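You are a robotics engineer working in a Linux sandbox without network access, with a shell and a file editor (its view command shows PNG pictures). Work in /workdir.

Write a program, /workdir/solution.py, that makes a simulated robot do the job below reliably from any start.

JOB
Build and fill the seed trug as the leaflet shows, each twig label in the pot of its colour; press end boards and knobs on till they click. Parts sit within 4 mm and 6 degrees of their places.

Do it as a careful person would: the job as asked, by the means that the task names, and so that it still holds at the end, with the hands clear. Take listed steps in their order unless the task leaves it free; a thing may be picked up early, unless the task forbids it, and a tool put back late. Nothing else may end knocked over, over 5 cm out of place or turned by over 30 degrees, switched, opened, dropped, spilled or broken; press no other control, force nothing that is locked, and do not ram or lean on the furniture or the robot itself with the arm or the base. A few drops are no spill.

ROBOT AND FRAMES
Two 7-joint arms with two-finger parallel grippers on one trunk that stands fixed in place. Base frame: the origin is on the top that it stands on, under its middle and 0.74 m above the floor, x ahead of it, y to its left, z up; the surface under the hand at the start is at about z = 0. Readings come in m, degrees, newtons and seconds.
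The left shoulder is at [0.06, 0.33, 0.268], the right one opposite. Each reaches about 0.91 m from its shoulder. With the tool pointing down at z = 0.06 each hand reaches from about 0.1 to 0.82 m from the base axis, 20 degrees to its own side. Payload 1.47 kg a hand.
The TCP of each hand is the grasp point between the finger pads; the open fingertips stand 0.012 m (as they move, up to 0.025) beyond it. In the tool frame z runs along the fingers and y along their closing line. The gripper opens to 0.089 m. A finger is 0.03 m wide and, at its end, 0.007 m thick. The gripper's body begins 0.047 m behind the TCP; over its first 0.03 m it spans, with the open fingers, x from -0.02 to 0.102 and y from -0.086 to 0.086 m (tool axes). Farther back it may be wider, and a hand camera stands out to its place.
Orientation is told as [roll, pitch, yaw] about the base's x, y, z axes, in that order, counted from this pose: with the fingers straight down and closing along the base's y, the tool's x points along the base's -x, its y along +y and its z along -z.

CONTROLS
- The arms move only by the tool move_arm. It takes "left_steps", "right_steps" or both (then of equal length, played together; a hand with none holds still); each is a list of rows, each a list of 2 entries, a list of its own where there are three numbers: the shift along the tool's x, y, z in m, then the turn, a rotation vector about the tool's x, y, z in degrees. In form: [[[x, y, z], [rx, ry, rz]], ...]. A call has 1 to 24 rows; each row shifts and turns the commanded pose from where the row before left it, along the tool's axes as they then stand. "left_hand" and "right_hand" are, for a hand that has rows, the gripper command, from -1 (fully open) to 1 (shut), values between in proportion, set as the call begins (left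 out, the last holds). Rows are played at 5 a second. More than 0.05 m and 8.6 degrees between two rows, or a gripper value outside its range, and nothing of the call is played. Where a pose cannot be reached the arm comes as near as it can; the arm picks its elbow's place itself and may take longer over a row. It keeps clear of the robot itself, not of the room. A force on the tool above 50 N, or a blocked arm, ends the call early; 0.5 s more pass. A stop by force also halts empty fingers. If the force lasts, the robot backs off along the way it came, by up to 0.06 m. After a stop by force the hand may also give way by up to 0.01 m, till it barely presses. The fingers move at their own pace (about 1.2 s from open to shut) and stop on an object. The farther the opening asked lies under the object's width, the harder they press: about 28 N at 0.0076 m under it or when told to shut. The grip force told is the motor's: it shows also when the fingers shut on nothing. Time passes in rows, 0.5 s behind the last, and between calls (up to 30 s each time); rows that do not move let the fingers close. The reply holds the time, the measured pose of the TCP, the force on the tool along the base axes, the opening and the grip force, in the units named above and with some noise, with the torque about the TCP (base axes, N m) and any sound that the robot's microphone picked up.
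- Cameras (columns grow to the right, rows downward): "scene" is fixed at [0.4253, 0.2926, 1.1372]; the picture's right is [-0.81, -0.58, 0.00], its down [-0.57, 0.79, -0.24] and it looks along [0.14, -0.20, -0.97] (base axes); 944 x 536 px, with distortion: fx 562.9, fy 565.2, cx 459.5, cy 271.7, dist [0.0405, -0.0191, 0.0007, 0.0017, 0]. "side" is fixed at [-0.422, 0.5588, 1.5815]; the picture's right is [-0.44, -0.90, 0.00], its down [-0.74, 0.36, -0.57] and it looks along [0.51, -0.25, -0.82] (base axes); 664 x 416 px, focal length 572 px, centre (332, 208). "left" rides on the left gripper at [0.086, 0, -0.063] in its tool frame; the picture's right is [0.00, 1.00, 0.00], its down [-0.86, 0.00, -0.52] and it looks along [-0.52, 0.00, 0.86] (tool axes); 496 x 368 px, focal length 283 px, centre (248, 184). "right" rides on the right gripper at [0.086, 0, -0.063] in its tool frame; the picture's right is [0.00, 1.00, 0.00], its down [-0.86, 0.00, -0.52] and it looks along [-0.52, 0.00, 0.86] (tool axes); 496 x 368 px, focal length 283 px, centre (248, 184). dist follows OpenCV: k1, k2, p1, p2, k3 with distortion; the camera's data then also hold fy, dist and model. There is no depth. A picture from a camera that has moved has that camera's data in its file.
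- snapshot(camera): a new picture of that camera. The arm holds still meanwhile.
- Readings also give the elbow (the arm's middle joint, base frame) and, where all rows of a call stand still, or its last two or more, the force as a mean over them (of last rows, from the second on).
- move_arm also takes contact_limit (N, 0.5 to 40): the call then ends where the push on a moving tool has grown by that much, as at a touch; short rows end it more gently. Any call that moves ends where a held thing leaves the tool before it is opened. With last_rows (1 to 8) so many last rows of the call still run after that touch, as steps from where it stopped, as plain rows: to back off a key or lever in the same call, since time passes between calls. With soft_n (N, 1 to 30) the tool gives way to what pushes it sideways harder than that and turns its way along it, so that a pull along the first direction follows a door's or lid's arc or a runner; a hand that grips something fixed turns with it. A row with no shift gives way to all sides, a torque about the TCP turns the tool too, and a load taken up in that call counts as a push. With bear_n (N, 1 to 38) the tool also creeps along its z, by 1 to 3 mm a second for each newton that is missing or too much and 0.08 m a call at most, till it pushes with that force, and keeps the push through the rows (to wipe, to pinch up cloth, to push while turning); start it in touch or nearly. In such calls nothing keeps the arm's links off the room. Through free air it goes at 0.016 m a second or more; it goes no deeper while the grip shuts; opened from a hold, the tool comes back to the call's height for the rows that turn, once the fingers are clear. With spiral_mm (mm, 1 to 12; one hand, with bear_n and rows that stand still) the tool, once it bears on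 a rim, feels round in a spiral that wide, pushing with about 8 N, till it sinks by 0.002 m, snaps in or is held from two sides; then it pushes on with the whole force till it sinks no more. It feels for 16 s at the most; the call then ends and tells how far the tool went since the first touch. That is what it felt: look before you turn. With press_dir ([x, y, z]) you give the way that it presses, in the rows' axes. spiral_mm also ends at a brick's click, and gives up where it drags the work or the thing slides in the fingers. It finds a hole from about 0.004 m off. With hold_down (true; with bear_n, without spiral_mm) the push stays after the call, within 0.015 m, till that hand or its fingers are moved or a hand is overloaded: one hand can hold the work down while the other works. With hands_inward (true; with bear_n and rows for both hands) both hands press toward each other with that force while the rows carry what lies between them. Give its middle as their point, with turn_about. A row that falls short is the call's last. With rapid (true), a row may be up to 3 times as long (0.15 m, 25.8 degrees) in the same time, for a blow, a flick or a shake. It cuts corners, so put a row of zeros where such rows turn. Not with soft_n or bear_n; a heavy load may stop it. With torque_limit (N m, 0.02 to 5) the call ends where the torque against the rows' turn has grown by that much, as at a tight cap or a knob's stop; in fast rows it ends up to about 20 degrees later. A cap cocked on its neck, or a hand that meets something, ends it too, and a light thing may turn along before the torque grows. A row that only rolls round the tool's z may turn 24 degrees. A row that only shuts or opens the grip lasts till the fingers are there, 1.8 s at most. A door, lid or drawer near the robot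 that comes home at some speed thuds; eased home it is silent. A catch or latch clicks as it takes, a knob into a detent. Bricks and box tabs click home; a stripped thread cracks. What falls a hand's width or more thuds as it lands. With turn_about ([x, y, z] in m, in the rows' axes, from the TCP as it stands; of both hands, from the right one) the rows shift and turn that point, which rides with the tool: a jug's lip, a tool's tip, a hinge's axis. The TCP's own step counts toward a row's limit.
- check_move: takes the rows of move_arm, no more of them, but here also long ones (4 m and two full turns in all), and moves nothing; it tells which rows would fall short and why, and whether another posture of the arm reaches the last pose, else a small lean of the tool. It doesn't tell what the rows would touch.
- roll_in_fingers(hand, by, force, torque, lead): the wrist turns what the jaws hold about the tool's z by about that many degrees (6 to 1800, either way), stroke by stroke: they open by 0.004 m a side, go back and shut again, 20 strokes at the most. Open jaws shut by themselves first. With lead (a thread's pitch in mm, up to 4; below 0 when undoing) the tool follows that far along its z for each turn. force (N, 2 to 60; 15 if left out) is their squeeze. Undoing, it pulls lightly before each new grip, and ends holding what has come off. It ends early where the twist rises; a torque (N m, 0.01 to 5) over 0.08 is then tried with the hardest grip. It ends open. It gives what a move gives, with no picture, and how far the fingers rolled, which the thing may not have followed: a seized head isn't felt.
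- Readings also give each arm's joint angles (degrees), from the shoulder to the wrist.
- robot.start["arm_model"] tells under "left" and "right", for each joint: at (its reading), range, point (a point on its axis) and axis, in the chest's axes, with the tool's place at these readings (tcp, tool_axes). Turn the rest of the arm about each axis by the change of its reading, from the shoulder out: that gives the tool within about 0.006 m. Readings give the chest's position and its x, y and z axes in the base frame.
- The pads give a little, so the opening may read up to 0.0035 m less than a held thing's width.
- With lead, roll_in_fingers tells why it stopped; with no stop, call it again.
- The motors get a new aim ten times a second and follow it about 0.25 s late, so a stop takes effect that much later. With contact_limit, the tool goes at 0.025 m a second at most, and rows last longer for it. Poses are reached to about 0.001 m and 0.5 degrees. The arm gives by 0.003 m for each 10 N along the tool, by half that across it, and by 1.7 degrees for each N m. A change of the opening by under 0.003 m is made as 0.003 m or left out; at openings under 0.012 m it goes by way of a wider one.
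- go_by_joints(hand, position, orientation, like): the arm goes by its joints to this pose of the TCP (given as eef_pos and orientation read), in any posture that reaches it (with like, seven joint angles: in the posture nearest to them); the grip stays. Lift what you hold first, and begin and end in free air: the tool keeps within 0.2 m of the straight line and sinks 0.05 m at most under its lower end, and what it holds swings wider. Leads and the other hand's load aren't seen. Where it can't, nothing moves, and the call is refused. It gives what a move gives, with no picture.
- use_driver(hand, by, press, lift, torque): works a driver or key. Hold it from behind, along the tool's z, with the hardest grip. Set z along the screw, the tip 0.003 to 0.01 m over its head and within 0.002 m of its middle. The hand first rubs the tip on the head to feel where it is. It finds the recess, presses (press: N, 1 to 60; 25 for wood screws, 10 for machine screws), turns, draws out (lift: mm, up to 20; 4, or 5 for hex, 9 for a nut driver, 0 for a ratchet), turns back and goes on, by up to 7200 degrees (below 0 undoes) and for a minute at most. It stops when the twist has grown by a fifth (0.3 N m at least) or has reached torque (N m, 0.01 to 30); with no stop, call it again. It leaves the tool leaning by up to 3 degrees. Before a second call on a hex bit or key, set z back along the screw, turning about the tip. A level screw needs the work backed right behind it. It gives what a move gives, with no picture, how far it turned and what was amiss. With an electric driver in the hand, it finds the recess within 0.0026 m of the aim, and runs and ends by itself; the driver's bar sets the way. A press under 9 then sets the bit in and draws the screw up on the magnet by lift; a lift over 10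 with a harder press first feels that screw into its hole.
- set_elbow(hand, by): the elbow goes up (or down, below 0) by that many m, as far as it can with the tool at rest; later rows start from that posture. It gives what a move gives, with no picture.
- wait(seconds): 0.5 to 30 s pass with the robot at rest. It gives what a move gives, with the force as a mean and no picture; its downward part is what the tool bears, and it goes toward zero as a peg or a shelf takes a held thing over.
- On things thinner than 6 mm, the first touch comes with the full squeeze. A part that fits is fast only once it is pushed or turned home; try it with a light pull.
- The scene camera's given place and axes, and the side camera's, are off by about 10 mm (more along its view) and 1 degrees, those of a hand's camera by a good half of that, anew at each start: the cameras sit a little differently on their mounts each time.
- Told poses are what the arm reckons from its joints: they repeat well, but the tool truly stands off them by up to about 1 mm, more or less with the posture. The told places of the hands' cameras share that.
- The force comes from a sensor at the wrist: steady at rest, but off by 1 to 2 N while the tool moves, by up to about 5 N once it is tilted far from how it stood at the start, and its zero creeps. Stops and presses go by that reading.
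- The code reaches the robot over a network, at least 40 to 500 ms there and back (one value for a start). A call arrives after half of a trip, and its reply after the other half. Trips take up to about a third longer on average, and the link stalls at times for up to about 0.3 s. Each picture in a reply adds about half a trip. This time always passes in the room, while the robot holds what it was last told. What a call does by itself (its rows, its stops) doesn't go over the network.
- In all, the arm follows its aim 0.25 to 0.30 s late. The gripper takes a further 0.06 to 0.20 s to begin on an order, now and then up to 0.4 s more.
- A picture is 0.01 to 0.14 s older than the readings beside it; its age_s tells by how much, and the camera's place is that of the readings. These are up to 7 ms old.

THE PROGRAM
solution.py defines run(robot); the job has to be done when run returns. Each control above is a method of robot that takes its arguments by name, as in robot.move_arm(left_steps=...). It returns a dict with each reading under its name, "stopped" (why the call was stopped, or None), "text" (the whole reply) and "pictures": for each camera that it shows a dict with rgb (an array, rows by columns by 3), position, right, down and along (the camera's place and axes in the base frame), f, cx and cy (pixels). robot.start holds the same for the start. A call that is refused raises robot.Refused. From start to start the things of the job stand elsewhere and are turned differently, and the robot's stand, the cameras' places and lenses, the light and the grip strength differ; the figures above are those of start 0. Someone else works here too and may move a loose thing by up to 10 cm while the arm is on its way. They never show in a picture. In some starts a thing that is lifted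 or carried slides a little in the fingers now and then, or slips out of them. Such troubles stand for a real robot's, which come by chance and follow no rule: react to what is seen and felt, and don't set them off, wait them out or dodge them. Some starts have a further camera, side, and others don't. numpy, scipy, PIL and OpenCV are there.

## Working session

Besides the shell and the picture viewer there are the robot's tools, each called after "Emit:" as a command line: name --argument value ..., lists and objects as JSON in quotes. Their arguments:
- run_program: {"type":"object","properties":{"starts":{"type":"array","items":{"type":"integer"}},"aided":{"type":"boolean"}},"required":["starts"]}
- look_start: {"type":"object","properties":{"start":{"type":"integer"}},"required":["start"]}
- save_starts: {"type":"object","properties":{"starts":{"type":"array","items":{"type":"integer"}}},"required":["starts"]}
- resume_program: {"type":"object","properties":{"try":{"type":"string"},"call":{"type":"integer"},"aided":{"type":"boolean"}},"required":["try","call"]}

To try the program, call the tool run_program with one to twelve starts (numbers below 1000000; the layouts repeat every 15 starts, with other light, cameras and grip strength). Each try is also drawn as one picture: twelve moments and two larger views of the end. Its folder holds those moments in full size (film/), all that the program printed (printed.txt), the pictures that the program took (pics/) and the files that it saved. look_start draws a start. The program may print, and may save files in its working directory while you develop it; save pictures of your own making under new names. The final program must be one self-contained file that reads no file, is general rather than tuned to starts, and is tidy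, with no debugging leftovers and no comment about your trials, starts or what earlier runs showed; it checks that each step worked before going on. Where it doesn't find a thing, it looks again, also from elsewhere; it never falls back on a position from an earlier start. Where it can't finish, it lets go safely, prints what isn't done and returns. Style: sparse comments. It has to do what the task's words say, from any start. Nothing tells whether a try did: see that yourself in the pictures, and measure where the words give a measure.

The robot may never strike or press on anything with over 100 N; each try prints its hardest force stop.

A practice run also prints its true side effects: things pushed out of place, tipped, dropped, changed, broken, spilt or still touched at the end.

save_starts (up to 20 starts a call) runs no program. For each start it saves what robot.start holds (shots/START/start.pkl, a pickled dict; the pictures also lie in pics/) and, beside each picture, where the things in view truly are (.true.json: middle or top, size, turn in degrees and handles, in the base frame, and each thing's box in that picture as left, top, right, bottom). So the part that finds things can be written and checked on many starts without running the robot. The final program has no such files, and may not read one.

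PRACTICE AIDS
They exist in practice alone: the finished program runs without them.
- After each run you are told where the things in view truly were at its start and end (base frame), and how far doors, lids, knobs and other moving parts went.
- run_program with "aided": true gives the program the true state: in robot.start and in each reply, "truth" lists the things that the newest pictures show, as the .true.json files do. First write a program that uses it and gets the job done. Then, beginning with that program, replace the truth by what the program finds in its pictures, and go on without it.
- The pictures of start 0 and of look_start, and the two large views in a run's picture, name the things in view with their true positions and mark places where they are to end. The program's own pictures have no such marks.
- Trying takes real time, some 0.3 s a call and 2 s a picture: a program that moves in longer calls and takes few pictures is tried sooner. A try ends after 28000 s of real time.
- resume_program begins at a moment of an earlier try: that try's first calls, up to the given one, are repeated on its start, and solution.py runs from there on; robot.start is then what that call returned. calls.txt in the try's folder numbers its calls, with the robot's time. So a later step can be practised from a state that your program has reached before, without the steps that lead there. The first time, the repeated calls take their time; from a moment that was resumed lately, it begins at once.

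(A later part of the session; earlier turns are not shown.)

```bash
cd /workdir && cat src/60_bench.py
```

```text
# ---------------------------------------------------------------- knowing where things are

NEEDED = {FLOOR: 1, LEAFLET: 1, PLATE: 1, END_RACK: 1, SLAT_RACK: 1, HANDLE: 1, HOLDER: 1, POT: 6, KNOB: 2}
TALL = {LEAFLET: 265, END_RACK: 155, HOLDER: 95}


def nearest_turn(pose, shape, like):
    """Of the poses at which the shape looks the same, the one turned least from `like`."""
    rest = pose[:3, :3].T @ like[:3, :3]
    yaw = np.degrees(np.arctan2(rest[1, 0] - rest[0, 1], rest[0, 0] + rest[1, 1]))
    return pose @ turn("z", shape.repeat * round(yaw / shape.repeat) if shape.repeat else yaw)


def camera_poses(target, distances, heights):
    """Tool poses from all round that have the target a little above the middle of the hand camera's picture."""
    return np.array([flat(*target, bearing) @ turn("y", 270 - height) @ turn("z", roll)
                     @ shift(z=-distance) @ turn("x", -9) @ inverse(LENS)
                     for bearing in range(0, 360, 15) for height in heights for roll in (90, -90)
                     for distance in distances])


class Bench:
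    """The table with all that is on it, the cameras and the hands."""

    def __init__(self, robot):
        self.robot, self.state = robot, robot.start
        self.hands = [Hand(self, name) for name in HANDS]
        self.scene = Camera()
        self.things, self.lost = [], []
        self.berth, self.clicks = 0.045, 0

    def all_of(self, shape):
        return [thing for thing in self.things if thing.shape is shape]

    def taken(self, *but):
        return join([thing.boxes() for thing in self.things if thing not in but])

    def obstacles(self, *but):
        """The room that things take, and all the room that one not yet found might take."""
        heights = [TALL.get(shape, 50) for shape in self.missing()]
        heights += [max(50, thing.whole().boxes.corners()[..., 2].max() / MM) for thing in self.lost]
        return self.taken(*but) + WALLS + (block(*np.ravel(TABLE) / MM, 0, max(heights)) if heights else Boxes())

    def clutter(self, *but):
        """The obstacles and the robot's fixed parts."""
        return join([self.obstacles(*but), MAST, *[hand.arm.column for hand in self.hands]])

    def body(self):
        return join([MAST, *[hand.body() for hand in self.hands]])

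    def picture(self, hand=None):
        name = hand.name if hand else "scene"
        picture = self.robot.snapshot(camera=name)["pictures"][name]
        if not hand:
            return View(picture, self.scene, self.body().grown(0.01))
        return View(picture, hand.camera, join([MAST, hand.arm.column, hand.other.body(),
                                                finger_boxes(hand.opening).at(hand.pose)]).grown(1.2 * MM))

    def viewpoints(self, hand, points, distances, heights, merit, but, others, screen):
        """Postures from which the hand's camera sees the points, as (merit, hand, joints), the best first.

        The arm keeps clear of the boxes in `others`; those in `screen` stand in its light.
        """
        poses = camera_poses((points.min(0) + points.max(0)) / 2, distances, heights)
        poses = np.concatenate([poses, [hand.pose]])
        joints, fine = hand.arm.solve(poses)
        tool, obstacles = hand_boxes(FULL_OPENING) + finger_boxes(0.02), self.obstacles()
        fine &= joints[:, 3] > 45
        fine[fine] = room(tool, poses[fine], obstacles) >= self.berth
        poses, joints = poses[fine], joints[fine]
        if not len(poses):
            return []
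        elbow_room = hand.robot_room(joints, tool, others)
        fine = (hand.arm_room(joints, obstacles) >= self.berth) & (elbow_room > 0.035)
        lenses = poses @ LENS
        seen = (points - lenses[:, None, :3, 3]) @ lenses[:, :3, :3]
        across, down = seen[..., 0] / seen[..., 2], seen[..., 1] / seen[..., 2]
        framed = (seen[..., 2] > 0.05) & (abs(across) < 0.8) & (down > -0.58) & (down < 0.55)
        framed &= (down < 0.12) | (abs(across) < 0.33)
        worth = framed * (0.2 / np.maximum(seen[..., 2], 0.15)) ** 0.5
        way = abs(joints - hand.joints).max(1)
        bonus = merit(lenses) * (1 - way / 1200) * np.where(way < 25, 1.1, 1.0) * (0.7 + 5 * elbow_room)
        bonus /= 1 + hand.dislike(joints) + ramp(joints[:, 5], 20, 5)
        hiding = solids([thing for thing in self.things if thing not in but]) + screen + MAST
        likely = [k for k in np.argsort(-worth.mean(1) * bonus) if fine[k]][:150]
        scores = {k: (worth[k] * ~hiding.hide(lenses[k, :3, 3], points)).mean() * bonus[k] for k in likely}
        chosen = []
        for k in sorted(scores, key=lambda k: -scores[k]):
            if scores[k] > 0.02 and all(abs(joints[k] - joints[other]).max() > 35 for other in chosen):
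                chosen.append(k)
        return [(scores[k], hand, joints[k]) for k in chosen[:5]]

    def go_to_look(self, viewpoints):
        """Brings a hand to the best of the viewpoints that it can get to; returns that hand, or None."""
        viewpoints = sorted(viewpoints, key=lambda viewpoint: -viewpoint[0])
        for k, (_, hand, joints) in enumerate(viewpoints + viewpoints[:2]):
            with contextlib.suppress(Barred):
                hand.prepare_fingers(FULL_OPENING)
                hand.travel(joints, thorough=k >= len(viewpoints))
                return hand
        return None

    def look_at(self, points, distances=(0.24, 0.32, 0.42), heights=(45, 60, 75), merit=lambda lenses: 1.0,
                hands=None, but=()):
        """A picture of the points by the free hand that sees them best."""
        others = {hand: hand.other.body_to_stay() for hand in hands or self.hands if not hand.held}
        hand = self.go_to_look([viewpoint for hand, other in others.items() for viewpoint
                                in self.viewpoints(hand, points, distances, heights, merit, but, other, other)])
        if not hand:
            raise Barred("no place to look from")
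        return self.picture(hand)

    def sweep(self, order):
        """Pictures of one patch of the table after another, from above and then from lower down."""
        patch = grid((-0.12, 0.13), (-0.12, 0.13), 0.04, [0.02])
        for heights in ((65, 80, 90), (40, 55)):
            for points in sorted((centre + patch for centre in grid((0.15, 0.9), (-0.25, 0.26), 0.24)), key=order):
                with contextlib.suppress(Barred):
                    yield self.look_at(points, (0.3, 0.38, 0.48), heights)

    def place_by_sight(self, thing, views, slack=RESTING):
        """Fits a thing and its load to the views: True if they bear it out, False if not, None if it hardly shows."""
        before = thing.pose
        if support(views, thing.with_load(), self.things)[1] < 12:
            return None
        thing.move(by_its_ends(views, thing, self.things))
        fit(views, {thing: slack}, self.things, (6, 4, 2.5, 1.5))
        share, count = support(views, thing.with_load(), self.things)
        if share > 0.5 and count > 8:
            return True
        thing.move(before)
        return False

    def seems_perched(self, thing, views):
        """Whether the views bear out a cocked or perched pose much better than the one believed."""
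        believed, share = thing.pose, support(views, [thing], self.things)[0]
        if share > 0.75:
            return False
        thing.move(perched_pose(views, thing.whole(), believed))
        fit(views, {thing: PERCHED}, self.things, (6, 4, 2.5, 1.5))
        gain = support(views, [thing], self.things)[0] - share
        off = apply(thing.pose - believed, thing.shape.heart)
        thing.move(believed)
        return gain > 0.2 and np.linalg.norm(off) > 0.0045

    def find_again(self, thing, views, near=True):
        """Searches the views for a thing that no longer stands where it did."""
        before = thing.pose
        covered = self.taken(*thing.with_load())
        rest = turn("z", -yaw_of(before)) @ shift(*-before[:2, 3]) @ before
        for view in views:
            pose, score = view.find(thing.whole(), rest, covered, before[:3, 3] if near else None)
            if score > 0.5:
                thing.move(nearest_turn(pose, thing.shape, before))
                if self.place_by_sight(thing, views):
                    return True
                thing.move(before)
        return False

    def notice(self, views):
        """Brings what is believed up to date with the views; returns the things that they bear out."""
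        seen = []
        for thing in self.things:
            if not thing.carrier and all(hand.held is not thing for hand in self.hands):
                before, distance = thing.pose, min(apart(view.pose, thing.pose) for view in views)
                there = self.place_by_sight(thing, views, NUDGED)
                if there or (there is False and self.find_again(thing, views)):
                    seen += thing.with_load()
                    if distance > thing.seen_from + 0.05 and apart(before, thing.pose) < 0.005:
                        thing.move(before)
                    else:
                        thing.seen_from = distance
        for thing in seen:
            if thing.shape in PAINTED:
                thing.tints += [tint for view in views for tint in view.tint(thing, solids(self.things, thing))]
        return seen

    def take_stock(self, view, shapes=NEEDED):
        """Adds the things that are still missing and show in the view."""
        for shape in shapes:
            while shape in self.missing():
                rest = shift(z=PLATE_STAND if shape is PLATE else 0)
                thing = Thing(shape, rest)
                for part, place in STOCK.get(shape, []):
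                    Thing(part, place, thing)
                pose, score = view.find(thing.whole(), rest, self.taken().grown(2 * MM))
                if score < (0.72 if shape.radius < 0.05 or shape is HANDLE else 0.5):
                    break
                thing.move(pose)
                self.things += thing.with_load()

    def missing(self):
        return [shape for shape, count in NEEDED.items() if len(self.all_of(shape)) < count]

    def forget(self, thing):
        self.things = [other for other in self.things if other not in thing.with_load()]

    def lose(self, thing):
        thing.rest_on(None)
        self.forget(thing)
        self.lost.append(thing)

    def free_seats(self, shape):
        return [(rack, seat) for rack in self.things for part, seat in STOCK.get(rack.shape, [])
                if part is shape and all(apart(rack.pose @ seat, thing.pose) > 0.015 for thing in rack.load)]

    def spot(self, thing, views, around, seats):
        """Fits a lost thing to the views in every way in which it may lie; returns the best (share, pose, carrier)."""
        shape, covered, things = thing.whole(), self.taken(), self.things + thing.with_load()
        guesses = [(carrier.pose @ seat, NUDGED, carrier) for carrier, seat in self.free_seats(thing.shape) + seats]
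        guesses += [(view.find(shape, rest, covered, around)[0], RESTING, None)
                    for rest in RESTS.get(thing.shape, [np.eye(4)]) for view in views[-2:]]
        if thing.shape in RESTS:
            guesses += [(pose, SETTLED, None) for pose in tumbled_poses(views, shape, around, self.things)]
            guesses += [(perched_pose(views, shape, carrier.pose @ seat), PERCHED, carrier) for carrier, seat in seats]
        found = [(0.0, thing.pose, None)]
        for pose, slack, carrier in guesses:
            if pose is not None:
                thing.move(pose)
                fit(views, {thing: slack}, things, (8, 6, 4, 2.5, 1.5))
                share, count = support(views, thing.with_load(), things)
                others = [other for other in self.things if other.shape is not HOLDER and other is not carrier]
                share -= solids(others).contain(apply(thing.pose, shape.skin()[0])).mean()
                share -= 0.08 * (slack is SETTLED) + 0.15 * (slack is PERCHED) + 0.3 * is_rim(shape, thing.pose[:3, 3])
                found.append((share * count / (count + 10), thing.pose, carrier))
        return max(found, key=lambda one: one[0])

    def search_round(self, thing, around, seats):
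        """Looks for a lost thing round a spot, from one side after another; True once it is borne out from close by."""
        def novelty(lenses):
            sights = [unit(lenses[:, :3, 3] - around) @ unit(view.eye - around) for view in views]
            return 0.2 + ramp(np.max(sights, 0), 0.97, 0.6) if views else 1.0

        views, patch = [], around + grid((-0.1, 0.11), (-0.1, 0.11), 0.04, [0.02])
        for heights in ((75, 90), (45, 60), (45, 60), (30, 45)):
            with contextlib.suppress(Barred):
                views.append(self.look_at(patch, (0.26, 0.32, 0.4), heights, novelty))
                self.notice(views[-1:])
                share, pose, _ = self.spot(thing, views, around, seats) if len(views) > 1 else (0, None, None)
                if share > 0.4:
                    thing.move(pose)
                    views.append(self.look_at(outline_points(thing), (0.2, 0.26, 0.34), (35, 50, 65), novelty))
                    share, pose, carrier = self.spot(thing, views, around, seats)
                if share > 0.56:
                    ways_up = [pose, pose @ shift(z=0.02) @ turn("y", 180)] if thing.shape is KNOB else [pose]
                    thing.move(max(ways_up, key=lambda up: sum(view.hollowness(up, self.taken()) for view in views)))
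                    thing.rest_on(carrier)
                    return True
        return False

    def locate(self, thing, seats):
        """Searches for a lost thing, first round where it was last and then all over the table."""
        before = thing.pose
        last = apply(before, thing.shape.heart) * [1, 1, 0]

        def spots():
            yield last
            for view in self.sweep(lambda points: np.linalg.norm(points.mean(0) - last)):
                self.notice([view])
                found = [view.find(thing.whole(), rest, self.taken()) for rest in RESTS.get(thing.shape, [np.eye(4)])]
                pose, score = max(found, key=lambda one: one[1])
                if score > 0.55:
                    yield apply(pose, thing.shape.heart) * [1, 1, 0]

        if not any(self.search_round(thing, around, seats) for around in spots()):
            thing.move(before)
            raise Stuck(f"the {thing} was not found")
        if thing.shape in (PLATE, HANDLE) and lean_of(thing.pose) > 120:
            thing.move(thing.pose @ shift(z=thing.shape.edges["point"][:, 2].max()) @ turn("x", 180))
        thing.move(nearest_turn(thing.pose, thing.shape, before))
        self.lost.remove(thing)
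        self.things += thing.with_load()

    def make_sure_of(self, shape):
        """Finds a large thing anew with a hand's camera, first where it is believed to be; returns the view."""
        guesses = self.all_of(shape)
        for guess in guesses:
            self.forget(guess)

        def looks():
            for guess in guesses:
                front = guess.pose[:3, :3] @ (LEAFLET_FACE[:3, 2] if shape is LEAFLET else UP)
                with contextlib.suppress(Barred):
                    yield self.look_at(outline_points(guess), (0.38, 0.46, 0.54), (45, 60, 75),
                                       lambda lenses: ramp(-lenses[:, :3, 2] @ front, 0.4, 0.9))
            yield from self.sweep(lambda points: abs(points[:, 0].mean() - 0.5))

        for view in looks():
            self.take_stock(view, [shape])
            if self.all_of(shape):
                return view
        raise Trouble(f"the {shape.name} was not found")

    def register(self, view, anchor):
        """Nudges a view whose camera is not yet set right till the anchor shows where it is believed to be."""
        def spread(some, scale):
            return some @ twist(CHANCE.normal(size=(len(some), 6)) * MOUNTING * scale / 2)

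        sharp = anchor.whole()
        sharp.edges["depth"][::2] /= 3
        turned = np.array([anchor.pose @ turn("z", yaw) for yaw in range(-6, 7, 3)])
        shifts = grid((-0.06, 0.06), (-0.06, 0.06), 0.007, np.linspace(-0.04, 0.04, 9))
        seen = Thing(anchor.shape, best_pose({view: view.free_of(view.body)}, sharp, turned, shifts, spread)[0])
        fit([view], {seen: 2 * MOUNTING}, [seen], (8, 6, 4, 3, 2))
        view.nudge = view.nudge @ inverse(view.pose) @ anchor.pose @ inverse(seen.pose) @ view.pose
        return support([view], [anchor], [anchor])[0] > 0.6

    def calibrate(self, overview):
        """Sets the cameras right on their mounts by looking at the floor from several sides."""
        floor = self.all_of(FLOOR)[0]
        views, points = [], outline_points(floor)
        for hand in self.hands:
            own = []

            def novelty(lenses):
                likeness = [np.einsum("nij,ij->n", lenses[:, :3, :3], view.told[:3, :3]) for view in own]
                return 3.2 - np.max(likeness, 0).clip(0.3) if own else 1.0

            for _ in range(3):
                own.append(self.look_at(points, (0.27, 0.34, 0.42), (50, 65, 80), novelty, [hand], [floor]))
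            views += own
        views = [view for view in [*views, overview] if self.register(view, floor)]
        cameras = [hand.camera for hand in self.hands]
        fit(views, {floor: RESTING * 2}, [floor], (2, 6, 4, 3, 2, 1.5), cameras + [self.scene])
        good = [view for view in views if support([view], [floor], [floor])[0] > 0.6
                and abs(untwist(view.nudge) / POSTURE).max() < 5]
        return views if all(sum(view.camera is camera for view in good) == 3 for camera in cameras) else None

    def adjust(self, views):
        """Refines the cameras' mounts and all places together."""
        fit(views, {thing: RESTING for thing in self.things if not thing.carrier}, self.things, (6, 6, 4, 3, 2, 1.5),
            [hand.camera for hand in self.hands] + [self.scene])

    def right_way_round(self, floor, views):
        """The floor's pose with its back toward +y: by its grain, or else toward the leaflet or away from the robot."""
        grain = np.concatenate([[0.0], *[view.grain(floor.pose, solids(self.things, floor)) for view in views]]).mean()
        facing = floor.pose[:3, 1] @ (self.all_of(LEAFLET)[0].pose[:3, 1] + [1, 0, 0])
        return floor.pose @ turn("z", 0 if grain + 0.015 * np.sign(facing) > 0 else 180)

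    def survey(self):
        """Finds every part, first in the scene camera's picture and then with the hands' cameras."""
        for hand in self.hands:
            hand.park()
        self.things, self.berth = [], 0.045
        overview = self.picture()
        self.take_stock(overview)
        reading = self.make_sure_of(LEAFLET)
        for attempt in range(3):
            if attempt or not self.all_of(FLOOR):
                self.make_sure_of(FLOOR)
            views = self.calibrate(overview)
            if views:
                break
            for hand in self.hands:
                hand.park()
            overview = self.picture()
        else:
            raise Trouble("the cameras could not be set right on the floor")
        self.things = self.all_of(FLOOR) + self.all_of(LEAFLET)
        for view in reversed(views):
            self.take_stock(view)
        self.adjust(views)
        self.berth = 0.02
        facing = self.right_way_round(self.all_of(FLOOR)[0], views)
        views.insert(0, reading)
        seen = [thing for view in views if view is not overview for thing in self.notice([view])]

        def well_seen(points):
            hiding = solids(self.things)
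            return np.any([view.frames(points, 15) & ~(hiding + view.body).hide(view.eye, points) for view in views], 0)

        sweep = (view for _ in range(2) for view in self.sweep(lambda points: well_seen(points).mean()))
        for _ in range(80):
            unseen = [thing for thing in self.things
                      if thing not in seen or (thing.shape in PAINTED and not thing.tints)]
            if any(thing.shape is LEAFLET for thing in unseen):
                view = self.make_sure_of(LEAFLET)
                seen += self.all_of(LEAFLET)
            elif unseen:
                thing = unseen[0].carrier or unseen[0]
                view = self.look_at(outline_points(*thing.with_load()), but=thing.with_load())
                seen += self.notice([view])
                if thing not in seen:
                    self.forget(thing)
            elif self.missing():
                view = next(sweep, None)
                if not view:
                    break
                seen += self.notice([view])
            else:
                self.adjust(views)
                for floor in self.all_of(FLOOR):
                    floor.move(nearest_turn(floor.pose, FLOOR, facing))
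                return self.name_colours()
            self.take_stock(view)
            views.append(view)
        raise Trouble("not found: " + ", ".join(shape.name for shape in self.missing()))

    def name_colours(self):
        for shape in PAINTED:
            things = self.all_of(shape)
            tints = [np.average([t[1:] for t in thing.tints], 0, [t[0] for t in thing.tints]) for thing in things]
            misses = np.linalg.norm(np.array(tints)[:, None] - list(PAINTS.values()), axis=2)
            for k, paint in zip(*linear_sum_assignment(misses ** 2)):
                things[k].colour = list(PAINTS)[paint]


def outline_points(*things):
    return np.concatenate([apply(thing.pose, thing.shape.edges["point"][:90 // len(things)]) for thing in things])
```

```bash
cd /workdir && sed -n 1,280p src/80_job.py
```

```text
# ---------------------------------------------------------------- the job

GATES = {END: [0.019], SLAT: [0.042], PLATE: [0.125, 0.026], POT: [0.032], LABEL: [0.043], HANDLE: [0.028],
         KNOB: [0.016]}
BOARDS = (END, SLAT, HANDLE)
SEATED = {END: 0.004, SLAT: 0.003, PLATE: 0.003, POT: 0.004, LABEL: 0.008, HANDLE: 0.003, KNOB: 0.005}


class Awkward(Trouble):
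    """A part cannot be put in as it is held."""


class Place:
    """Where a part is to go: a seat in the frame of what will carry it, or a pose on the table."""

    def __init__(self, shape, carrier, seat, colour=""):
        self.shape, self.carrier, self.seat, self.colour = shape, carrier, seat, colour
        self.gates = GATES[shape] if carrier else [0.015]
        self.thing = None
        self.snaps = self.loose = bool(carrier) and carrier.shape is FLOOR and shape in PUSHES

    def __str__(self):
        return f"{self.colour} {self.shape.name}".strip()

    @property
    def pose(self):
        return self.carrier.pose @ self.seat if self.carrier else self.seat

    def fits(self, thing, leeway=1.0):
        pose = nearest_turn(self.pose, thing.shape, thing.pose)
        off = np.linalg.norm(apply(pose, thing.shape.heart) - apply(thing.pose, thing.shape.heart))
        leeway *= 1.6 if thing.shape is LABEL else 1.0
        return off < 0.0035 * leeway and angle_between(pose, thing.pose) < 5 * leeway


def leaflet_steps(floor, pots):
    return [*[Place(END, floor, flat(x, 0, 0.014, 90)) for x in (-0.105, 0.105)],
            *[Place(SLAT, floor, shift(0, y, 0.0155)) for y in (0.0702, -0.0702)],
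            Place(PLATE, floor, shift(z=0.032)),
            *[Place(POT, floor, shift(x * MM, y * MM, 0.014), colour) for colour, (x, y) in POT_PLACES.items()],
            *[Place(LABEL, pots[colour], shift(z=0.012), colour) for colour in POT_PLACES],
            Place(HANDLE, floor, shift(z=0.126)),
            *[Place(KNOB, floor, shift(x, 0, 0.138)) for x in (-0.105, 0.105)]]


class Job:
    def __init__(self, robot):
        self.bench = Bench(robot)
        self.steps = []

    def prepare(self):
        bench = self.bench
        for hand in bench.hands:
            hand.glide(raised(hand.pose, max(0.4 - hand.pose[2, 3], 0.01)), 0.03)
            hand.repose(hand.aloft)
            hand.repose(hand.parked)
        for _ in range(3):
            try:
                bench.survey()
                break
            except Trouble as trouble:
                print(f"survey: {trouble}")
        else:
            raise Trouble("the parts could not be surveyed")
        self.steps = leaflet_steps(bench.all_of(FLOOR)[0], {pot.colour: pot for pot in bench.all_of(POT)})

    # ------------------------------------------------------------ planning

    def resting_places(self, thing, *further):
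        """Places at which a part can be put down for a while, the handiest first."""
        bench, shape = self.bench, thing.shape
        yield from (Place(shape, rack, seat) for rack, seat in bench.free_seats(shape))
        for hand in bench.hands:
            if not hand.held:
                hand.park()
        spots, bare = bench.picture().bare_table()
        obstacles = bench.clutter(thing)
        for rest in [rest for rest in RESTS[shape] if shape is not PLATE or not rest[2, 3]] + list(further):
            yaws = range(0, 360, 30) if shape.repeat or lean_of(rest) > 1 else [0]
            poses = np.array([flat(*spot, yaw) @ rest for spot in spots[bare > 0.035][::23] for yaw in yaws])
            points = shape.edges["point"][:60] @ poses[:, :3, :3].transpose(0, 2, 1) + poses[:, None, :3, 3]
            cells = np.rint((points[..., :2] - spots[0, :2]) / 0.005).astype(int) @ [1, len(np.unique(spots[:, 0]))]
            margin = bare[cells.clip(0, len(bare) - 1)].min(1)
            poses, margin = poses[margin > 0.015], margin[margin > 0.015]
            reach = np.min([np.linalg.norm(poses[:, :2, 3] - hand.arm.shoulder[:2], axis=1) for hand in bench.hands], 0)
            costs = (abs(reach - 0.5) + 0.2 * np.linalg.norm(poses[:, :3, 3] - thing.pose[:3, 3], axis=1)
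                     - 3 * np.minimum(margin, 0.06) + 0.05 * CHANCE.random(len(poses)))
            for pose in poses[np.argsort(costs)[:60]]:
                if gaps_at(shape.boxes, pose, obstacles, 0.02)[0] > 0.012:
                    yield Place(shape, None, pose)

    def access(self, thing, pose=None, elbow=0.008):
        """How a thing can be left at a pose, or taken where it is."""
        obstacles = self.bench.obstacles(thing)
        if pose is not None:
            return Access(thing, pose, obstacles, False, elbow)
        access = Access(thing, thing.pose, obstacles, True, elbow)
        if has_fallen(thing.pose) or access.open_to(self.bench.hands):
            return access
        return Access(thing, thing.pose, obstacles, True, elbow, flipped=True)

    def stopover(self, source, target):
        """A plan that brings a thing to where it is handier for the target, or more upright; and that place."""
        hands, thing = self.bench.hands, source.thing
        if source.open_to(hands):
            onward = [grasp for grasp in source.grasps if any(target.stands(hand, grasp) for hand in hands)]
            for stop in self.resting_places(thing):
                plan = best_plan(hands, source, self.access(thing, stop.pose))
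                if plan and (lean_of(thing.pose) - 45 > lean_of(stop.pose) > 45 or best_plan(
                        hands, Access(thing, stop.pose, target.obstacles, True, target.elbow), target, onward)):
                    return plan, stop
        return None

    def plan_for(self, things, place):
        """The best plan to bring one of the things to the place, or else to a stopover, and where it leads; or None.

        A board that has fallen over is taken up anyhow, for the other hand to take it over.
        """
        hands = self.bench.hands
        for elbow in (0.008, 0.002):
            pairs = [(self.access(thing, None, elbow), self.access(thing, place.pose, elbow)) for thing in things]
            plan = cheapest(best_plan(hands, *pair) for pair in pairs) or cheapest(
                best_plan(hands, source, source) for source, _ in pairs
                if place.shape in BOARDS and has_fallen(source.thing.pose))
            move = (plan, place) if plan else next(filter(None, (self.stopover(*pair) for pair in pairs)), None)
            if move:
                return move
        return None

    def meeting(self, giver, place):
        """A posture in which a hand can hold its part out to the other hand, and the other's plan; or None."""
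        thing, obstacles, taker = giver.held, self.bench.obstacles(giver.held), giver.other
        leans = [turn("x", roll) for roll in (0, 25, -25, 45, -45)] + [turn("y", pitch) for pitch in (40, -40, 90, -90)]
        poses = np.array([flat(x, y, z, yaw) @ lean for x in (0.4, 0.5, 0.6) for y in (-0.1, 0, 0.1)
                          for z in (0.22, 0.3) for yaw in range(0, 360, 15) for lean in leans])
        tools, tool = poses @ inverse(giver.grip), giver.tool_boxes()
        joints, fine = giver.arm.solve(tools)
        poses, tools, joints = poses[fine], tools[fine], joints[fine]
        gaps = np.min([room(tool, tools, obstacles), giver.arm_room(joints, obstacles),
                       giver.robot_room(joints, tool, taker.body(taker.parked))], 0)
        facing = tools[:, 1, 2] * np.sign(taker.arm.shoulder[1])
        costs = giver.dislike(joints) - facing + CHANCE.random(len(poses))
        target, found = self.access(thing, place.pose), []
        firm = GRASPS[thing.shape] + [grasp for grasp in FALLEN_GRASPS[thing.shape] if grasp.firm]
        onward = [grasp for grasp in firm if target.stands(taker, grasp)]
        for k in [k for k in np.argsort(costs) if gaps[k] > 0.04][:200]:
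            source = Access(thing, poses[k], obstacles + giver.body(joints[k]).grown(0.015), True)
            plan = best_plan([taker], source, target if onward else source, onward or GRASPS[thing.shape])
            if plan:
                found.append((joints[k], plan))
            if len(found) == 12:
                break
        return min(found, key=lambda meeting: meeting[1].cost, default=None)

    def stand_for(self, hand, place):
        """Where the hand has to be to leave its part at the place as it holds it now, broadside to the other hand."""
        def cost(stand):
            broadside = abs(stand.tool[:2, 1] @ unit((hand.other.arm.shoulder * [0, 1, 0] - stand.tool[:3, 3] / 2)[:2]))
            return stand.cost + abs(stand.joints - hand.joints).max() / 400 - 0.8 * broadside

        for elbow, grace in ((0.008, 0.0), (0.003, 0.002)):
            access = Access(hand.held, place.pose, self.bench.obstacles(hand.held), False, elbow, grace)
            stands = access.stands(hand, hand.grasp_as_held())
            if stands:
                return min(stands, key=cost)
        return None

    # ------------------------------------------------------------ taking

    def confirm(self, hand, thing):
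        """Makes sure by the hand's own camera that the thing is where the hand is heading."""
        bench, believed = self.bench, thing.pose
        view = bench.picture(hand)
        if thing is hand.other.held:
            hand.other.sight_load([view, bench.picture(hand.other)])
        elif thing not in bench.notice([view]) or not bench.place_by_sight(thing, [view], NUDGED):
            bench.lose(thing)
        if bench.lost or apart(thing.pose, believed) > 0.006 or angle_between(thing.pose, believed) > 8:
            raise Trouble(f"the {thing} is not where it was")

    def reach_down(self, hand, thing, grasp, stand):
        """Comes down on a thing, with a look from above and another from just over it; returns the tool's goal."""
        def goal(height=0.0):
            return raised(nearest_turn(thing.pose, thing.shape, stand.part) @ grasp.entry, height, stand.up)

        hand.prepare_fingers(grasp.wide)
        hand.approach(stand)
        self.confirm(hand, thing)
        top = (thing.boxes().corners() @ stand.up).max()
        tips = (finger_boxes(grasp.wide).at(goal()).corners() @ stand.up).min()
        over = np.clip(top + 0.008 - tips, 0.008, stand.rise * 0.8)
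        way = straight(hand.pose, goal(stand.rise * 0.9), 0.01)
        touched = hand.follow(way + straight(way[-1], goal(over), 0.005), contact_limit=4)
        if not touched:
            self.confirm(hand, thing)
            way = straight(hand.pose, goal(over * 0.8), 0.005)
            touched = hand.follow(way + straight(way[-1], goal(), 0.003), contact_limit=3)
        if not hand.is_at(goal(), 0.002 if touched and not has_fallen(thing.pose) else 0.005):
            hand.failed.append(stand.joints_above)
            raise Trouble(f"the fingers did not get to the {thing}")
        return goal()

    def pick(self, plan):
        """Takes a thing from where it rests, or out of the other hand."""
        hand, thing, grasp, giver = plan.hand, plan.thing, plan.grasp, plan.hand.other
        hand.arrive(self.reach_down(hand, thing, grasp, plan.take), 0.0013)
        if grasp.lean:
            # The higher finger only just gets down to the part, so the lower one is set on the table.
            hand.glide(raised(hand.pose, -0.004), MM, contact_limit=3)
        hand.set_opening(0.0)
        if abs(hand.opening - grasp.width + MM) > 0.004:
            hand.set_opening(grasp.wide)
            hand.failed.append(plan.take.joints_above)
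            if thing is not giver.held:
                self.bench.lose(thing)
            raise Trouble(f"the fingers missed the {thing}")
        thing.move(nearest_turn(thing.pose, thing.shape, plan.take.part))
        hand.take(thing, grasp)
        if thing is giver.held:
            giver.held = None
            giver.set_opening(giver.grasp.wide)
            giver.glide(giver.pose @ shift(z=-0.04), 0.008, contact_limit=5)
        hand.withdraw()
        self.sight_held(hand)

    def regrasp(self, hand, place):
        """Hands a part that is held awkwardly over to the other hand, or else puts it down to be taken anew."""
        meeting = hand.held.shape in BOARDS and hand.grasp not in GRASPS[hand.held.shape] and self.meeting(hand, place)
        if meeting:
            hand.travel(meeting[0])
            self.pick(meeting[1])
        else:
            self.set_down(hand)

    # ------------------------------------------------------------ putting

    def post_watcher(self, hand, place, stand):
        """Brings the other hand's camera to where it sees the held part go in; returns the hands that see it."""
        thing, bench = hand.held, self.bench
        poses = [raised(stand.part, height) for height in place.gates]
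        points = np.concatenate([apply(pose, thing.shape.edges["point"][:60]) for pose in poses])
        others = hand.body() + hand.body(stand.joints)
        screen = hand.body(hand.arm.solve(raised(stand.tool, place.gates[-1]), stand.joints)[0])

        def broadside(lenses):
            sight = unit(lenses[:, :3, 3] - points.mean(0))
            return 0.15 + abs(sight @ stand.tool[:3, 1])

        watcher = bench.go_to_look(bench.viewpoints(hand.other, points, (0.17, 0.22, 0.28, 0.36), (20, 32, 45, 58),
                                                    broadside, [thing], others, screen))
        return [watcher, hand] if watcher else [hand]

    def sight_held(self, hand, eyes=None, carrier=None):
        """Measures how the part sits in the fingers, and where it is against what is to carry it."""
        thing, bench = hand.held, self.bench
        views = [bench.picture(one) for one in eyes or [hand]]
        if carrier and carrier not in bench.notice(views):
            bench.lose(carrier)
            raise Trouble(f"the {carrier} is not where it was")
        hand.sight_load(views)
        if carrier:
            fit(views, {thing: hand.grip_slack(), carrier: NUDGED}, bench.things, (2.5, 1.5), axes={thing: hand.pose})
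            hand.grip = inverse(hand.pose) @ thing.pose
        return views

    def tool_for(self, hand, place, height=0.0):
        thing = hand.held
        return nearest_turn(raised(place.pose, height), thing.shape, thing.pose) @ inverse(hand.grip)

    def line_up(self, hand, place, gate, eyes):
        """Brings the held part by sight to a height right over its seat."""
        for _ in range(4):
            self.sight_held(hand, eyes, place.carrier)
            goal = self.tool_for(hand, place, gate)
            aside = np.linalg.norm((goal - hand.pose)[:2, 3]) + angle_between(hand.pose, goal) / 600
            off = np.hypot(aside, (goal - hand.pose)[2, 3])
            if aside > 0.012:
                raise Trouble(f"the {hand.held} is no longer over its place")
            if off > 0.0012:
                level = raised(goal, max(hand.pose[2, 3] - goal[2, 3], 0) * 0.8)
```

```bash
cd /workdir && sed -n 281,545p src/80_job.py
```

```text
                way = straight(hand.pose, level, 0.005) if off > 0.01 else [hand.pose]
                hand.follow(way + straight(way[-1], goal, 0.005), contact_limit=6)
            if off < 0.004:
                break

    def height(self, hand, place):
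        return hand.held.pose[2, 3] - place.pose[2, 3]

    def lower(self, hand, place, height, enough):
        """Lowers the held part to a height over its seat, feeling round for the way in if it catches."""
        for catches in range(3):
            way = self.height(hand, place) - height
            goal = raised(hand.pose, -way) if catches else self.tool_for(hand, place, height)
            hand.glide(goal, 0.002 if way < 0.05 else 0.004, contact_limit=5)
            if self.height(hand, place) > enough and catches < 2:
                hand.bear(9, spiral=3 * catches)
            if self.height(hand, place) <= enough:
                return True
        return False

    def insert(self, hand, place, eyes):
        gates = place.gates
        stages = [(gate, below, below + 0.004) for gate, below in zip(gates, gates[1:])]
        stages.append((gates[-1], -0.003, SEATED[place.shape]))
        for _ in range(3):
            for gate, below, enough in stages:
                if self.height(hand, place) > gate - 0.004:
                    self.line_up(hand, place, gate, eyes)
                if not self.lower(hand, place, below, enough):
                    break
            else:
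                if place.shape is not HANDLE or not place.carrier:
                    return
                # The handle swings in the fingers so easily that a peg in its way is not felt.
                self.sight_held(hand, eyes, place.carrier)
                if place.fits(hand.held, 1.3):
                    return
            hand.glide(raised(hand.pose, gate + 0.002 - self.height(hand, place)), 0.005)
        raise Awkward(f"the {hand.held} does not go in")

    def press(self, hand, forces):
        """Bears down ever harder till there is a click, unless the hand slides off."""
        clicks, start = self.bench.clicks, hand.pose
        for force in forces:
            if self.bench.clicks == clicks and np.linalg.norm((hand.pose - start)[:2, 3]) < 0.004:
                hand.bear(force)

    def check(self, place, views, leeway=1.0):
        """Looks whether a part that was let go sits in its place, from further sides while there is doubt."""
        bench, thing = self.bench, place.thing
        slack = {thing: SETTLED, **({place.carrier: NUDGED} if place.carrier else {})}
        for heights, enough in ((None, 0.45), ((30, 45), 0.4), ((60, 75), 0.3)):
            if heights:
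                with contextlib.suppress(Barred):
                    views = [*views, bench.look_at(outline_points(thing), (0.2, 0.26, 0.34), heights, but=[thing])]
            thing.move(nearest_turn(place.pose, thing.shape, thing.pose))
            fit(views, slack, bench.things, (6, 4, 2.5, 1.5))
            shows = support(views, [thing], bench.things)[0] > enough and not bench.seems_perched(thing, views)
            if shows and place.fits(thing, leeway):
                return thing.move(nearest_turn(place.pose, thing.shape, thing.pose))
        place.thing = None
        if not shows:
            bench.lose(thing)
        raise Trouble(f"the {thing} does not sit right")

    def put(self, hand, place):
        thing, bench = hand.held, self.bench
        stand = self.stand_for(hand, place)
        if not stand:
            raise Awkward(f"the {thing} cannot be put in as it is held")
        hand.approach(stand)
        eyes = self.post_watcher(hand, place, stand)
        clicks = bench.clicks
        self.insert(hand, place, eyes)
        if place.snaps and bench.clicks == clicks and hand.grasp in GRASPS[thing.shape]:
            self.press(hand, (12, 17, 21, 25))
        hand.held, place.thing = None, thing
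        thing.rest_on(place.carrier)
        thing.move(nearest_turn(place.pose, thing.shape, thing.pose))
        hand.set_opening(hand.grasp.loose)
        place.loose = place.snaps and bench.clicks <= clicks
        hand.withdraw()
        self.check(place, [bench.picture(one) for one in eyes])

    def set_down(self, hand):
        """Puts the held part down anywhere, at worst just as it hangs in the fingers."""
        lowest = (hand.held.boxes() + finger_boxes(hand.grasp.loose).at(hand.pose)).bottom().min()
        for place in self.resting_places(hand.held, shift(*-hand.held.pose[:2, 3], 0.002 - lowest) @ hand.held.pose):
            if self.stand_for(hand, place):
                return self.put(hand, place)
        raise Trouble(f"no place to put the {hand.held} down")

    def touch(self, access, pushes):
        """Comes down on a part with shut fingertips; returns the hand, or None if there is no way."""
        plan = best_plan(self.bench.hands, access, access, pushes)
        if not plan:
            return None
        plan.hand.prepare_fingers(0.0)
        plan.hand.approach(plan.take)
        plan.hand.glide(raised(plan.take.tool, 0.008), 0.005, contact_limit=5)
        plan.hand.glide(raised(plan.take.tool, -0.006), 0.002, contact_limit=5)
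        return plan.hand

    def push_home(self, place):
        """Presses on a part's top till it clicks."""
        bench, thing, clicks = self.bench, place.thing, self.bench.clicks
        hand = self.touch(self.access(thing), PUSHES[thing.shape])
        if hand:
            self.press(hand, (14, 20, 26, 32, 38))
            hand.withdraw()
        place.loose = bench.clicks <= clicks
        if place.loose:
            self.check(place, [])
            raise Stuck(f"the {thing} did not click")

    def drag(self, thing):
        """Slides a part that cannot be taken where it lies to where it has more room."""
        bench, points = self.bench, apply(thing.pose, thing.shape.skin()[0])
        dots, clutter = Boxes([shift(*point) for point in points], 0 * points, 0 * points[:, 0]), bench.clutter(thing)

        def passing(boxes, way):
            return boxes.at([shift(*-way * part) for part in np.linspace(0, 1, 7)])

        def roominess(way):
            inward = ramp(np.linalg.norm((points + way - [0.5, 0, 0]) * [1, 1.3, 0], axis=1), 0.5, 0.35)
            return (dots.at(shift(*way)).gaps(clutter, 0.04) + 0.05 * inward).mean()

        least, pushes = min(dots.gaps(clutter).min(), 0) - MM, pushes_on(thing)
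        ways = sorted(grid((-0.09, 0.1), (-0.09, 0.1), 0.01), key=roominess, reverse=True)
        for way in [way for way in ways if dots.gaps(passing(clutter, way)).min() > least][:30:3]:
            access = Access(thing, thing.pose, passing(bench.obstacles(thing), way), True, 0.035)
            access.poses = access.poses[:1]
            hand = self.touch(access, pushes)
            if hand:
                return hand.bear(5, rows=hand.rows_through(straight(hand.pose, shift(*way) @ hand.pose, 0.008)))

    # ------------------------------------------------------------ the steps

    def recover(self, place):
        """Gets the hands into the clear and finds what has gone astray."""
        for hand in self.bench.hands:
            hand.withdraw()
        for thing in list(self.bench.lost):
            belongs = place.carrier and thing.shape is place.shape
            self.bench.locate(thing, [(place.carrier, place.seat)] if belongs else [])

    def advance(self, place, things):
        """Makes the next move toward having a part fast in its place."""
        holder = next((hand for hand in self.bench.hands if hand.held), None)
        if place.thing:
            self.push_home(place)
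        elif holder:
            try:
                self.put(holder, place)
            except Awkward as trouble:
                print(f"{place}: {trouble}")
                self.regrasp(holder, place)
        elif any(map(place.fits, things)):
            place.thing = next(filter(place.fits, things))
            place.thing.rest_on(place.carrier)
        elif move := self.plan_for(things, place):
            plan, stop = move
            self.pick(plan)
            if stop is not place:
                self.put(plan.hand, stop)
        else:
            thing = things[CHANCE.integers(len(things))]
            if has_fallen(thing.pose) or not (thing.carrier or self.access(thing).open_to(self.bench.hands)):
                self.drag(thing)
            self.bench.lose(thing)
            raise Stuck(f"no way to take the {thing}")

    def parts_for(self, place):
        done = [step.thing for step in self.steps]
        return [thing for thing in self.bench.things + self.bench.lost
                if thing.shape is place.shape and thing.colour == place.colour and thing not in done]

    def mount(self, place, things):
        """Gets one of the things into the place, whatever goes wrong on the way."""
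        for thing in things:
            if has_fallen(thing.pose) and thing in self.bench.things:
                self.bench.lose(thing)
        patience = 24
        while patience > 0:
            patience -= 1
            try:
                self.recover(place)
                self.advance(place, things)
            except Trouble as trouble:
                print(f"{place}: {trouble}")
                patience -= 6 * isinstance(trouble, Stuck)
            if place.thing and not place.loose:
                return
        raise Trouble(f"gave up on the {place}")

    def fetch_early(self):
        """Brings nearer what could not be reached past the half-built trug."""
        bench = self.bench
        for k, place in enumerate(self.steps):
            gone = [thing for step in self.steps[:k + 1] for thing in bench.all_of(step.shape)]
            later = join([bench.obstacles(*gone), *[step.shape.boxes.at(step.pose) for step in self.steps[:k]]])
            for thing in self.parts_for(place):
                if not Access(thing, thing.pose, later, True, 0.016).open_to(bench.hands):
                    move = self.stopover(self.access(thing), Access(thing, place.pose, later))
                    if move:
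                        self.mount(move[1], [thing])

    def inspect(self):
        """Looks the finished trug over from two sides."""
        bench, floor = self.bench, self.bench.all_of(FLOOR)[0]
        points, parts = outline_points(*floor.with_load()), floor.with_load()
        views = [bench.look_at(points, (0.27, 0.34, 0.42), (35, 45, 55), but=parts,
                               merit=lambda lenses: 1.2 + lenses[:, :3, 2] @ floor.pose[:3, 1] * side)
                 for side in (1, -1)]
        bench.notice(views)
        for place in self.steps:
            try:
                self.check(place, views, 2.0)
            except Trouble as trouble:
                print(f"{place}: {trouble}")

    def undone(self):
        return [place for place in self.steps if not place.thing or place.loose]

    def build(self):
        self.prepare()
        frame = Thing(PLATE_FRAME, raised(self.bench.all_of(PLATE)[0].pose, -PLATE_STAND))
        self.fetch_early()
        for _ in range(3):
            for place in self.undone():
                self.mount(place, self.parts_for(place))
                if place.shape is PLATE and frame not in self.bench.things:
                    self.bench.things.append(frame)
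            self.inspect()
            if not self.undone():
                break

    def finish(self):
        """Puts down what is still held and takes the hands away."""
        for hand in self.bench.hands:
            with contextlib.suppress(Trouble):
                if hand.held:
                    self.set_down(hand)
        for hand in self.bench.hands * 2:
            with contextlib.suppress(Trouble):
                hand.park()


def run(robot):
    job = Job(robot)
    try:
        job.build()
    except Exception as trouble:
        print(f"Stopped: {trouble}.")
    job.finish()
    if not job.steps:
        print("Not done: no part of the trug is built.")
    elif job.undone():
        print("Not done: " + ", ".join(map(str, job.undone())) + ".")
    else:
        print("The trug is built and filled.")
```

```bash
cd /workdir && ./brief.sh 043_start118 150 | grep -n "green" | head -30; cat L.sh; cat brief.sh; ls runs 2>/dev/null | tail -3; ls
```

```text
71:357 plan_for green pot left tilt 0 cost 2.9 (579.0 152.4 0.2 y0.0 l0.1) 
72:366 HELD green pot slide [-0.9 0.2 1.6 | 0.0 1.6 -0.0] sup [[0.89, 46.0]]
74:370 HELD green pot slide [1.1 -0.2 0.9 | -0.0 1.4 -0.0] sup [[1.0, 34.0], [0.85, 46.0]] carrier [0.1 0.1 -0.0 | 0.0 -0.0 -0.0] [[0.8, 411.0], [0.74, 2
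75:373 HELD green pot slide [0.8 -0.0 0.9 | 0.0 1.8 -0.0] sup [[0.85, 41.0], [0.82, 45.0]] carrier [-0.0 -0.0 -0.0 | 0.0 -0.0 -0.0] [[0.82, 394.0], [0.73
77:379 FITS green pot True [-0.5 1.3 -0.4 | 0.7 1.5 0.0]
124:570 plan_for green label right tilt 0 cost 0.3 (326.5 40.6 4.5 y0.8 l0.2) 
127:589 spot green label n2 0.77 (325.2 37.6 4.6 y0.8 l0.1) label holder
128:591 spot green label n3 0.76 (325.4 36.9 4.6 y0.7 l0.1) label holder
129:591 plan_for green label left tilt 0 cost 0.2 (325.4 36.9 4.6 y-87.2 l0.1) 
132:601 HELD green label slide [-0.3 -0.2 4.0 | 0.1 -1.9 0.0] sup [[0.85, 52.0]]
141:613 spot green pot n2 0.17 (453.1 60.6 0.0 y4.7 l0.0) None
143:616 spot green pot n3 0.11 (455.1 85.2 -0.0 y-0.9 l0.0) None
145:618 spot green pot n4 0.09 (442.7 88.9 14.6 y-74.4 l76.0) None
175:702 spot green pot n2 0.28 (493.6 43.0 14.0 y82.9 l1.6) None
177:706 spot green pot n3 0.17 (493.9 42.1 14.3 y-94.8 l1.3) None
210:792 spot green pot n2 0.13 (484.2 61.5 41.3 y29.0 l100.2) None
212:796 spot green pot n3 0.14 (454.6 86.6 -0.0 y-0.8 l0.0) None
214:799 spot green pot n4 0.15 (454.2 65.4 -0.0 y1.8 l0.0) None
239:879 HELD green label slide [0.6 -0.2 -1.1 | -0.0 -0.5 -0.0] sup [[0.82, 49.0], [0.77, 48.0]] carrier [-0.6 -1.7 -0.0 | -0.0 0.0 -1.6] [[1.0, 53.0], [0
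240:882 HELD green label slide [0.3 -0.3 -1.5 | 0.1 -0.5 0.0] sup [[0.63, 49.0], [0.77, 48.0]] carrier [-0.6 -0.0 -0.0 | -0.0 -0.0 0.0] [[1.0, 53.0], [1.0
242:888 FITS green label True [-1.1 -0.1 -0.7 | -0.0 0.1 0.0]
#!/bin/bash
# L.sh RUN from to [width]
awk -v a=$2 -v b=$3 '($1>=a && $1<=b)' runs/$1*/log.txt | sed -E 's/ cpu[0-9.]+//; s/\(the readings are.*//; s/; the commanded.*//; s/stopped in row [0-9]+ \([a-z]+ hand\): //; s/ +\. +/ /; s/, /,/g; s/ +/ /g' | { if [ -z "$Q" ]; then sed -E 's/q \[[^]]*\] ?//'; else cat; fi; } | cut -c1-${4:-170}
#!/bin/bash
grep -E "plan_for|LEFT|FITS|SAY|HELD|spot|meeting|NOWATCH|explore|heard|find_again|NONE|left the|missing|spira|REFUSED" runs/$1*/log.txt | sed -E 's/np.float64\(([0-9]\.[0-9]{0,2})[0-9]*\)/\1/; s/ cpu[0-9.]+//' | cut -c1-${2:-170}
043_start119
043_start120
043_start121
L.sh
__pycache__
brief.sh
build.sh
cache
dev
e.py
e2.py
ed.py
fitlib.py
lab.py
layouts.py
m_col.py
m_end.py
m_end2.py
m_fix.py
m_floor.py
m_link.py
m_link2.py
m_link3.py
m_link4.py
m_rest.py
main.py
mkresume.py
pics
runs
shots
sims.sh
solution.py
src
src_old1
src_old2
src_old3
src_old4
src_old5
src_old6
src_old7
start0
t_b.py
t_b2.py
t_c.py
t_cal.py
t_chk.py
t_col.py
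t_dbg.py
t_drag.py
t_e.py
t_ends.py
t_ends2.py
t_far.py
t_find.py
t_fl.py
t_fl2.py
t_gr.py
t_gr2.py
t_gr3.py
t_h.py
t_h9.py
t_hx.py
t_k.py
t_k2.py
t_k3.py
t_k4.py
t_kn.py
t_l.py
t_l2.py
t_l3.py
t_leaf.py
t_len.py
t_len2.py
t_len3.py
t_lf.py
t_lf2.py
t_lf3.py
t_lf4.py
t_map.py
t_miss.py
t_n.py
t_near.py
t_o.py
t_o2.py
t_perch.py
t_perch2.py
t_plan.py
t_pop.py
t_pr.py
t_r.py
t_rand.py
t_rt.py
t_s.py
t_shape.py
t_sim.py
t_slide.py
t_surf.py
t_u.py
t_u2.py
t_u3.py
t_v.py
t_w.py
t_x.py
t_x2.py
t_x3.py
t_y.py
t_z.py
t_zoom.py
tools.py
tr.py
v
worlds
x_base.py
```

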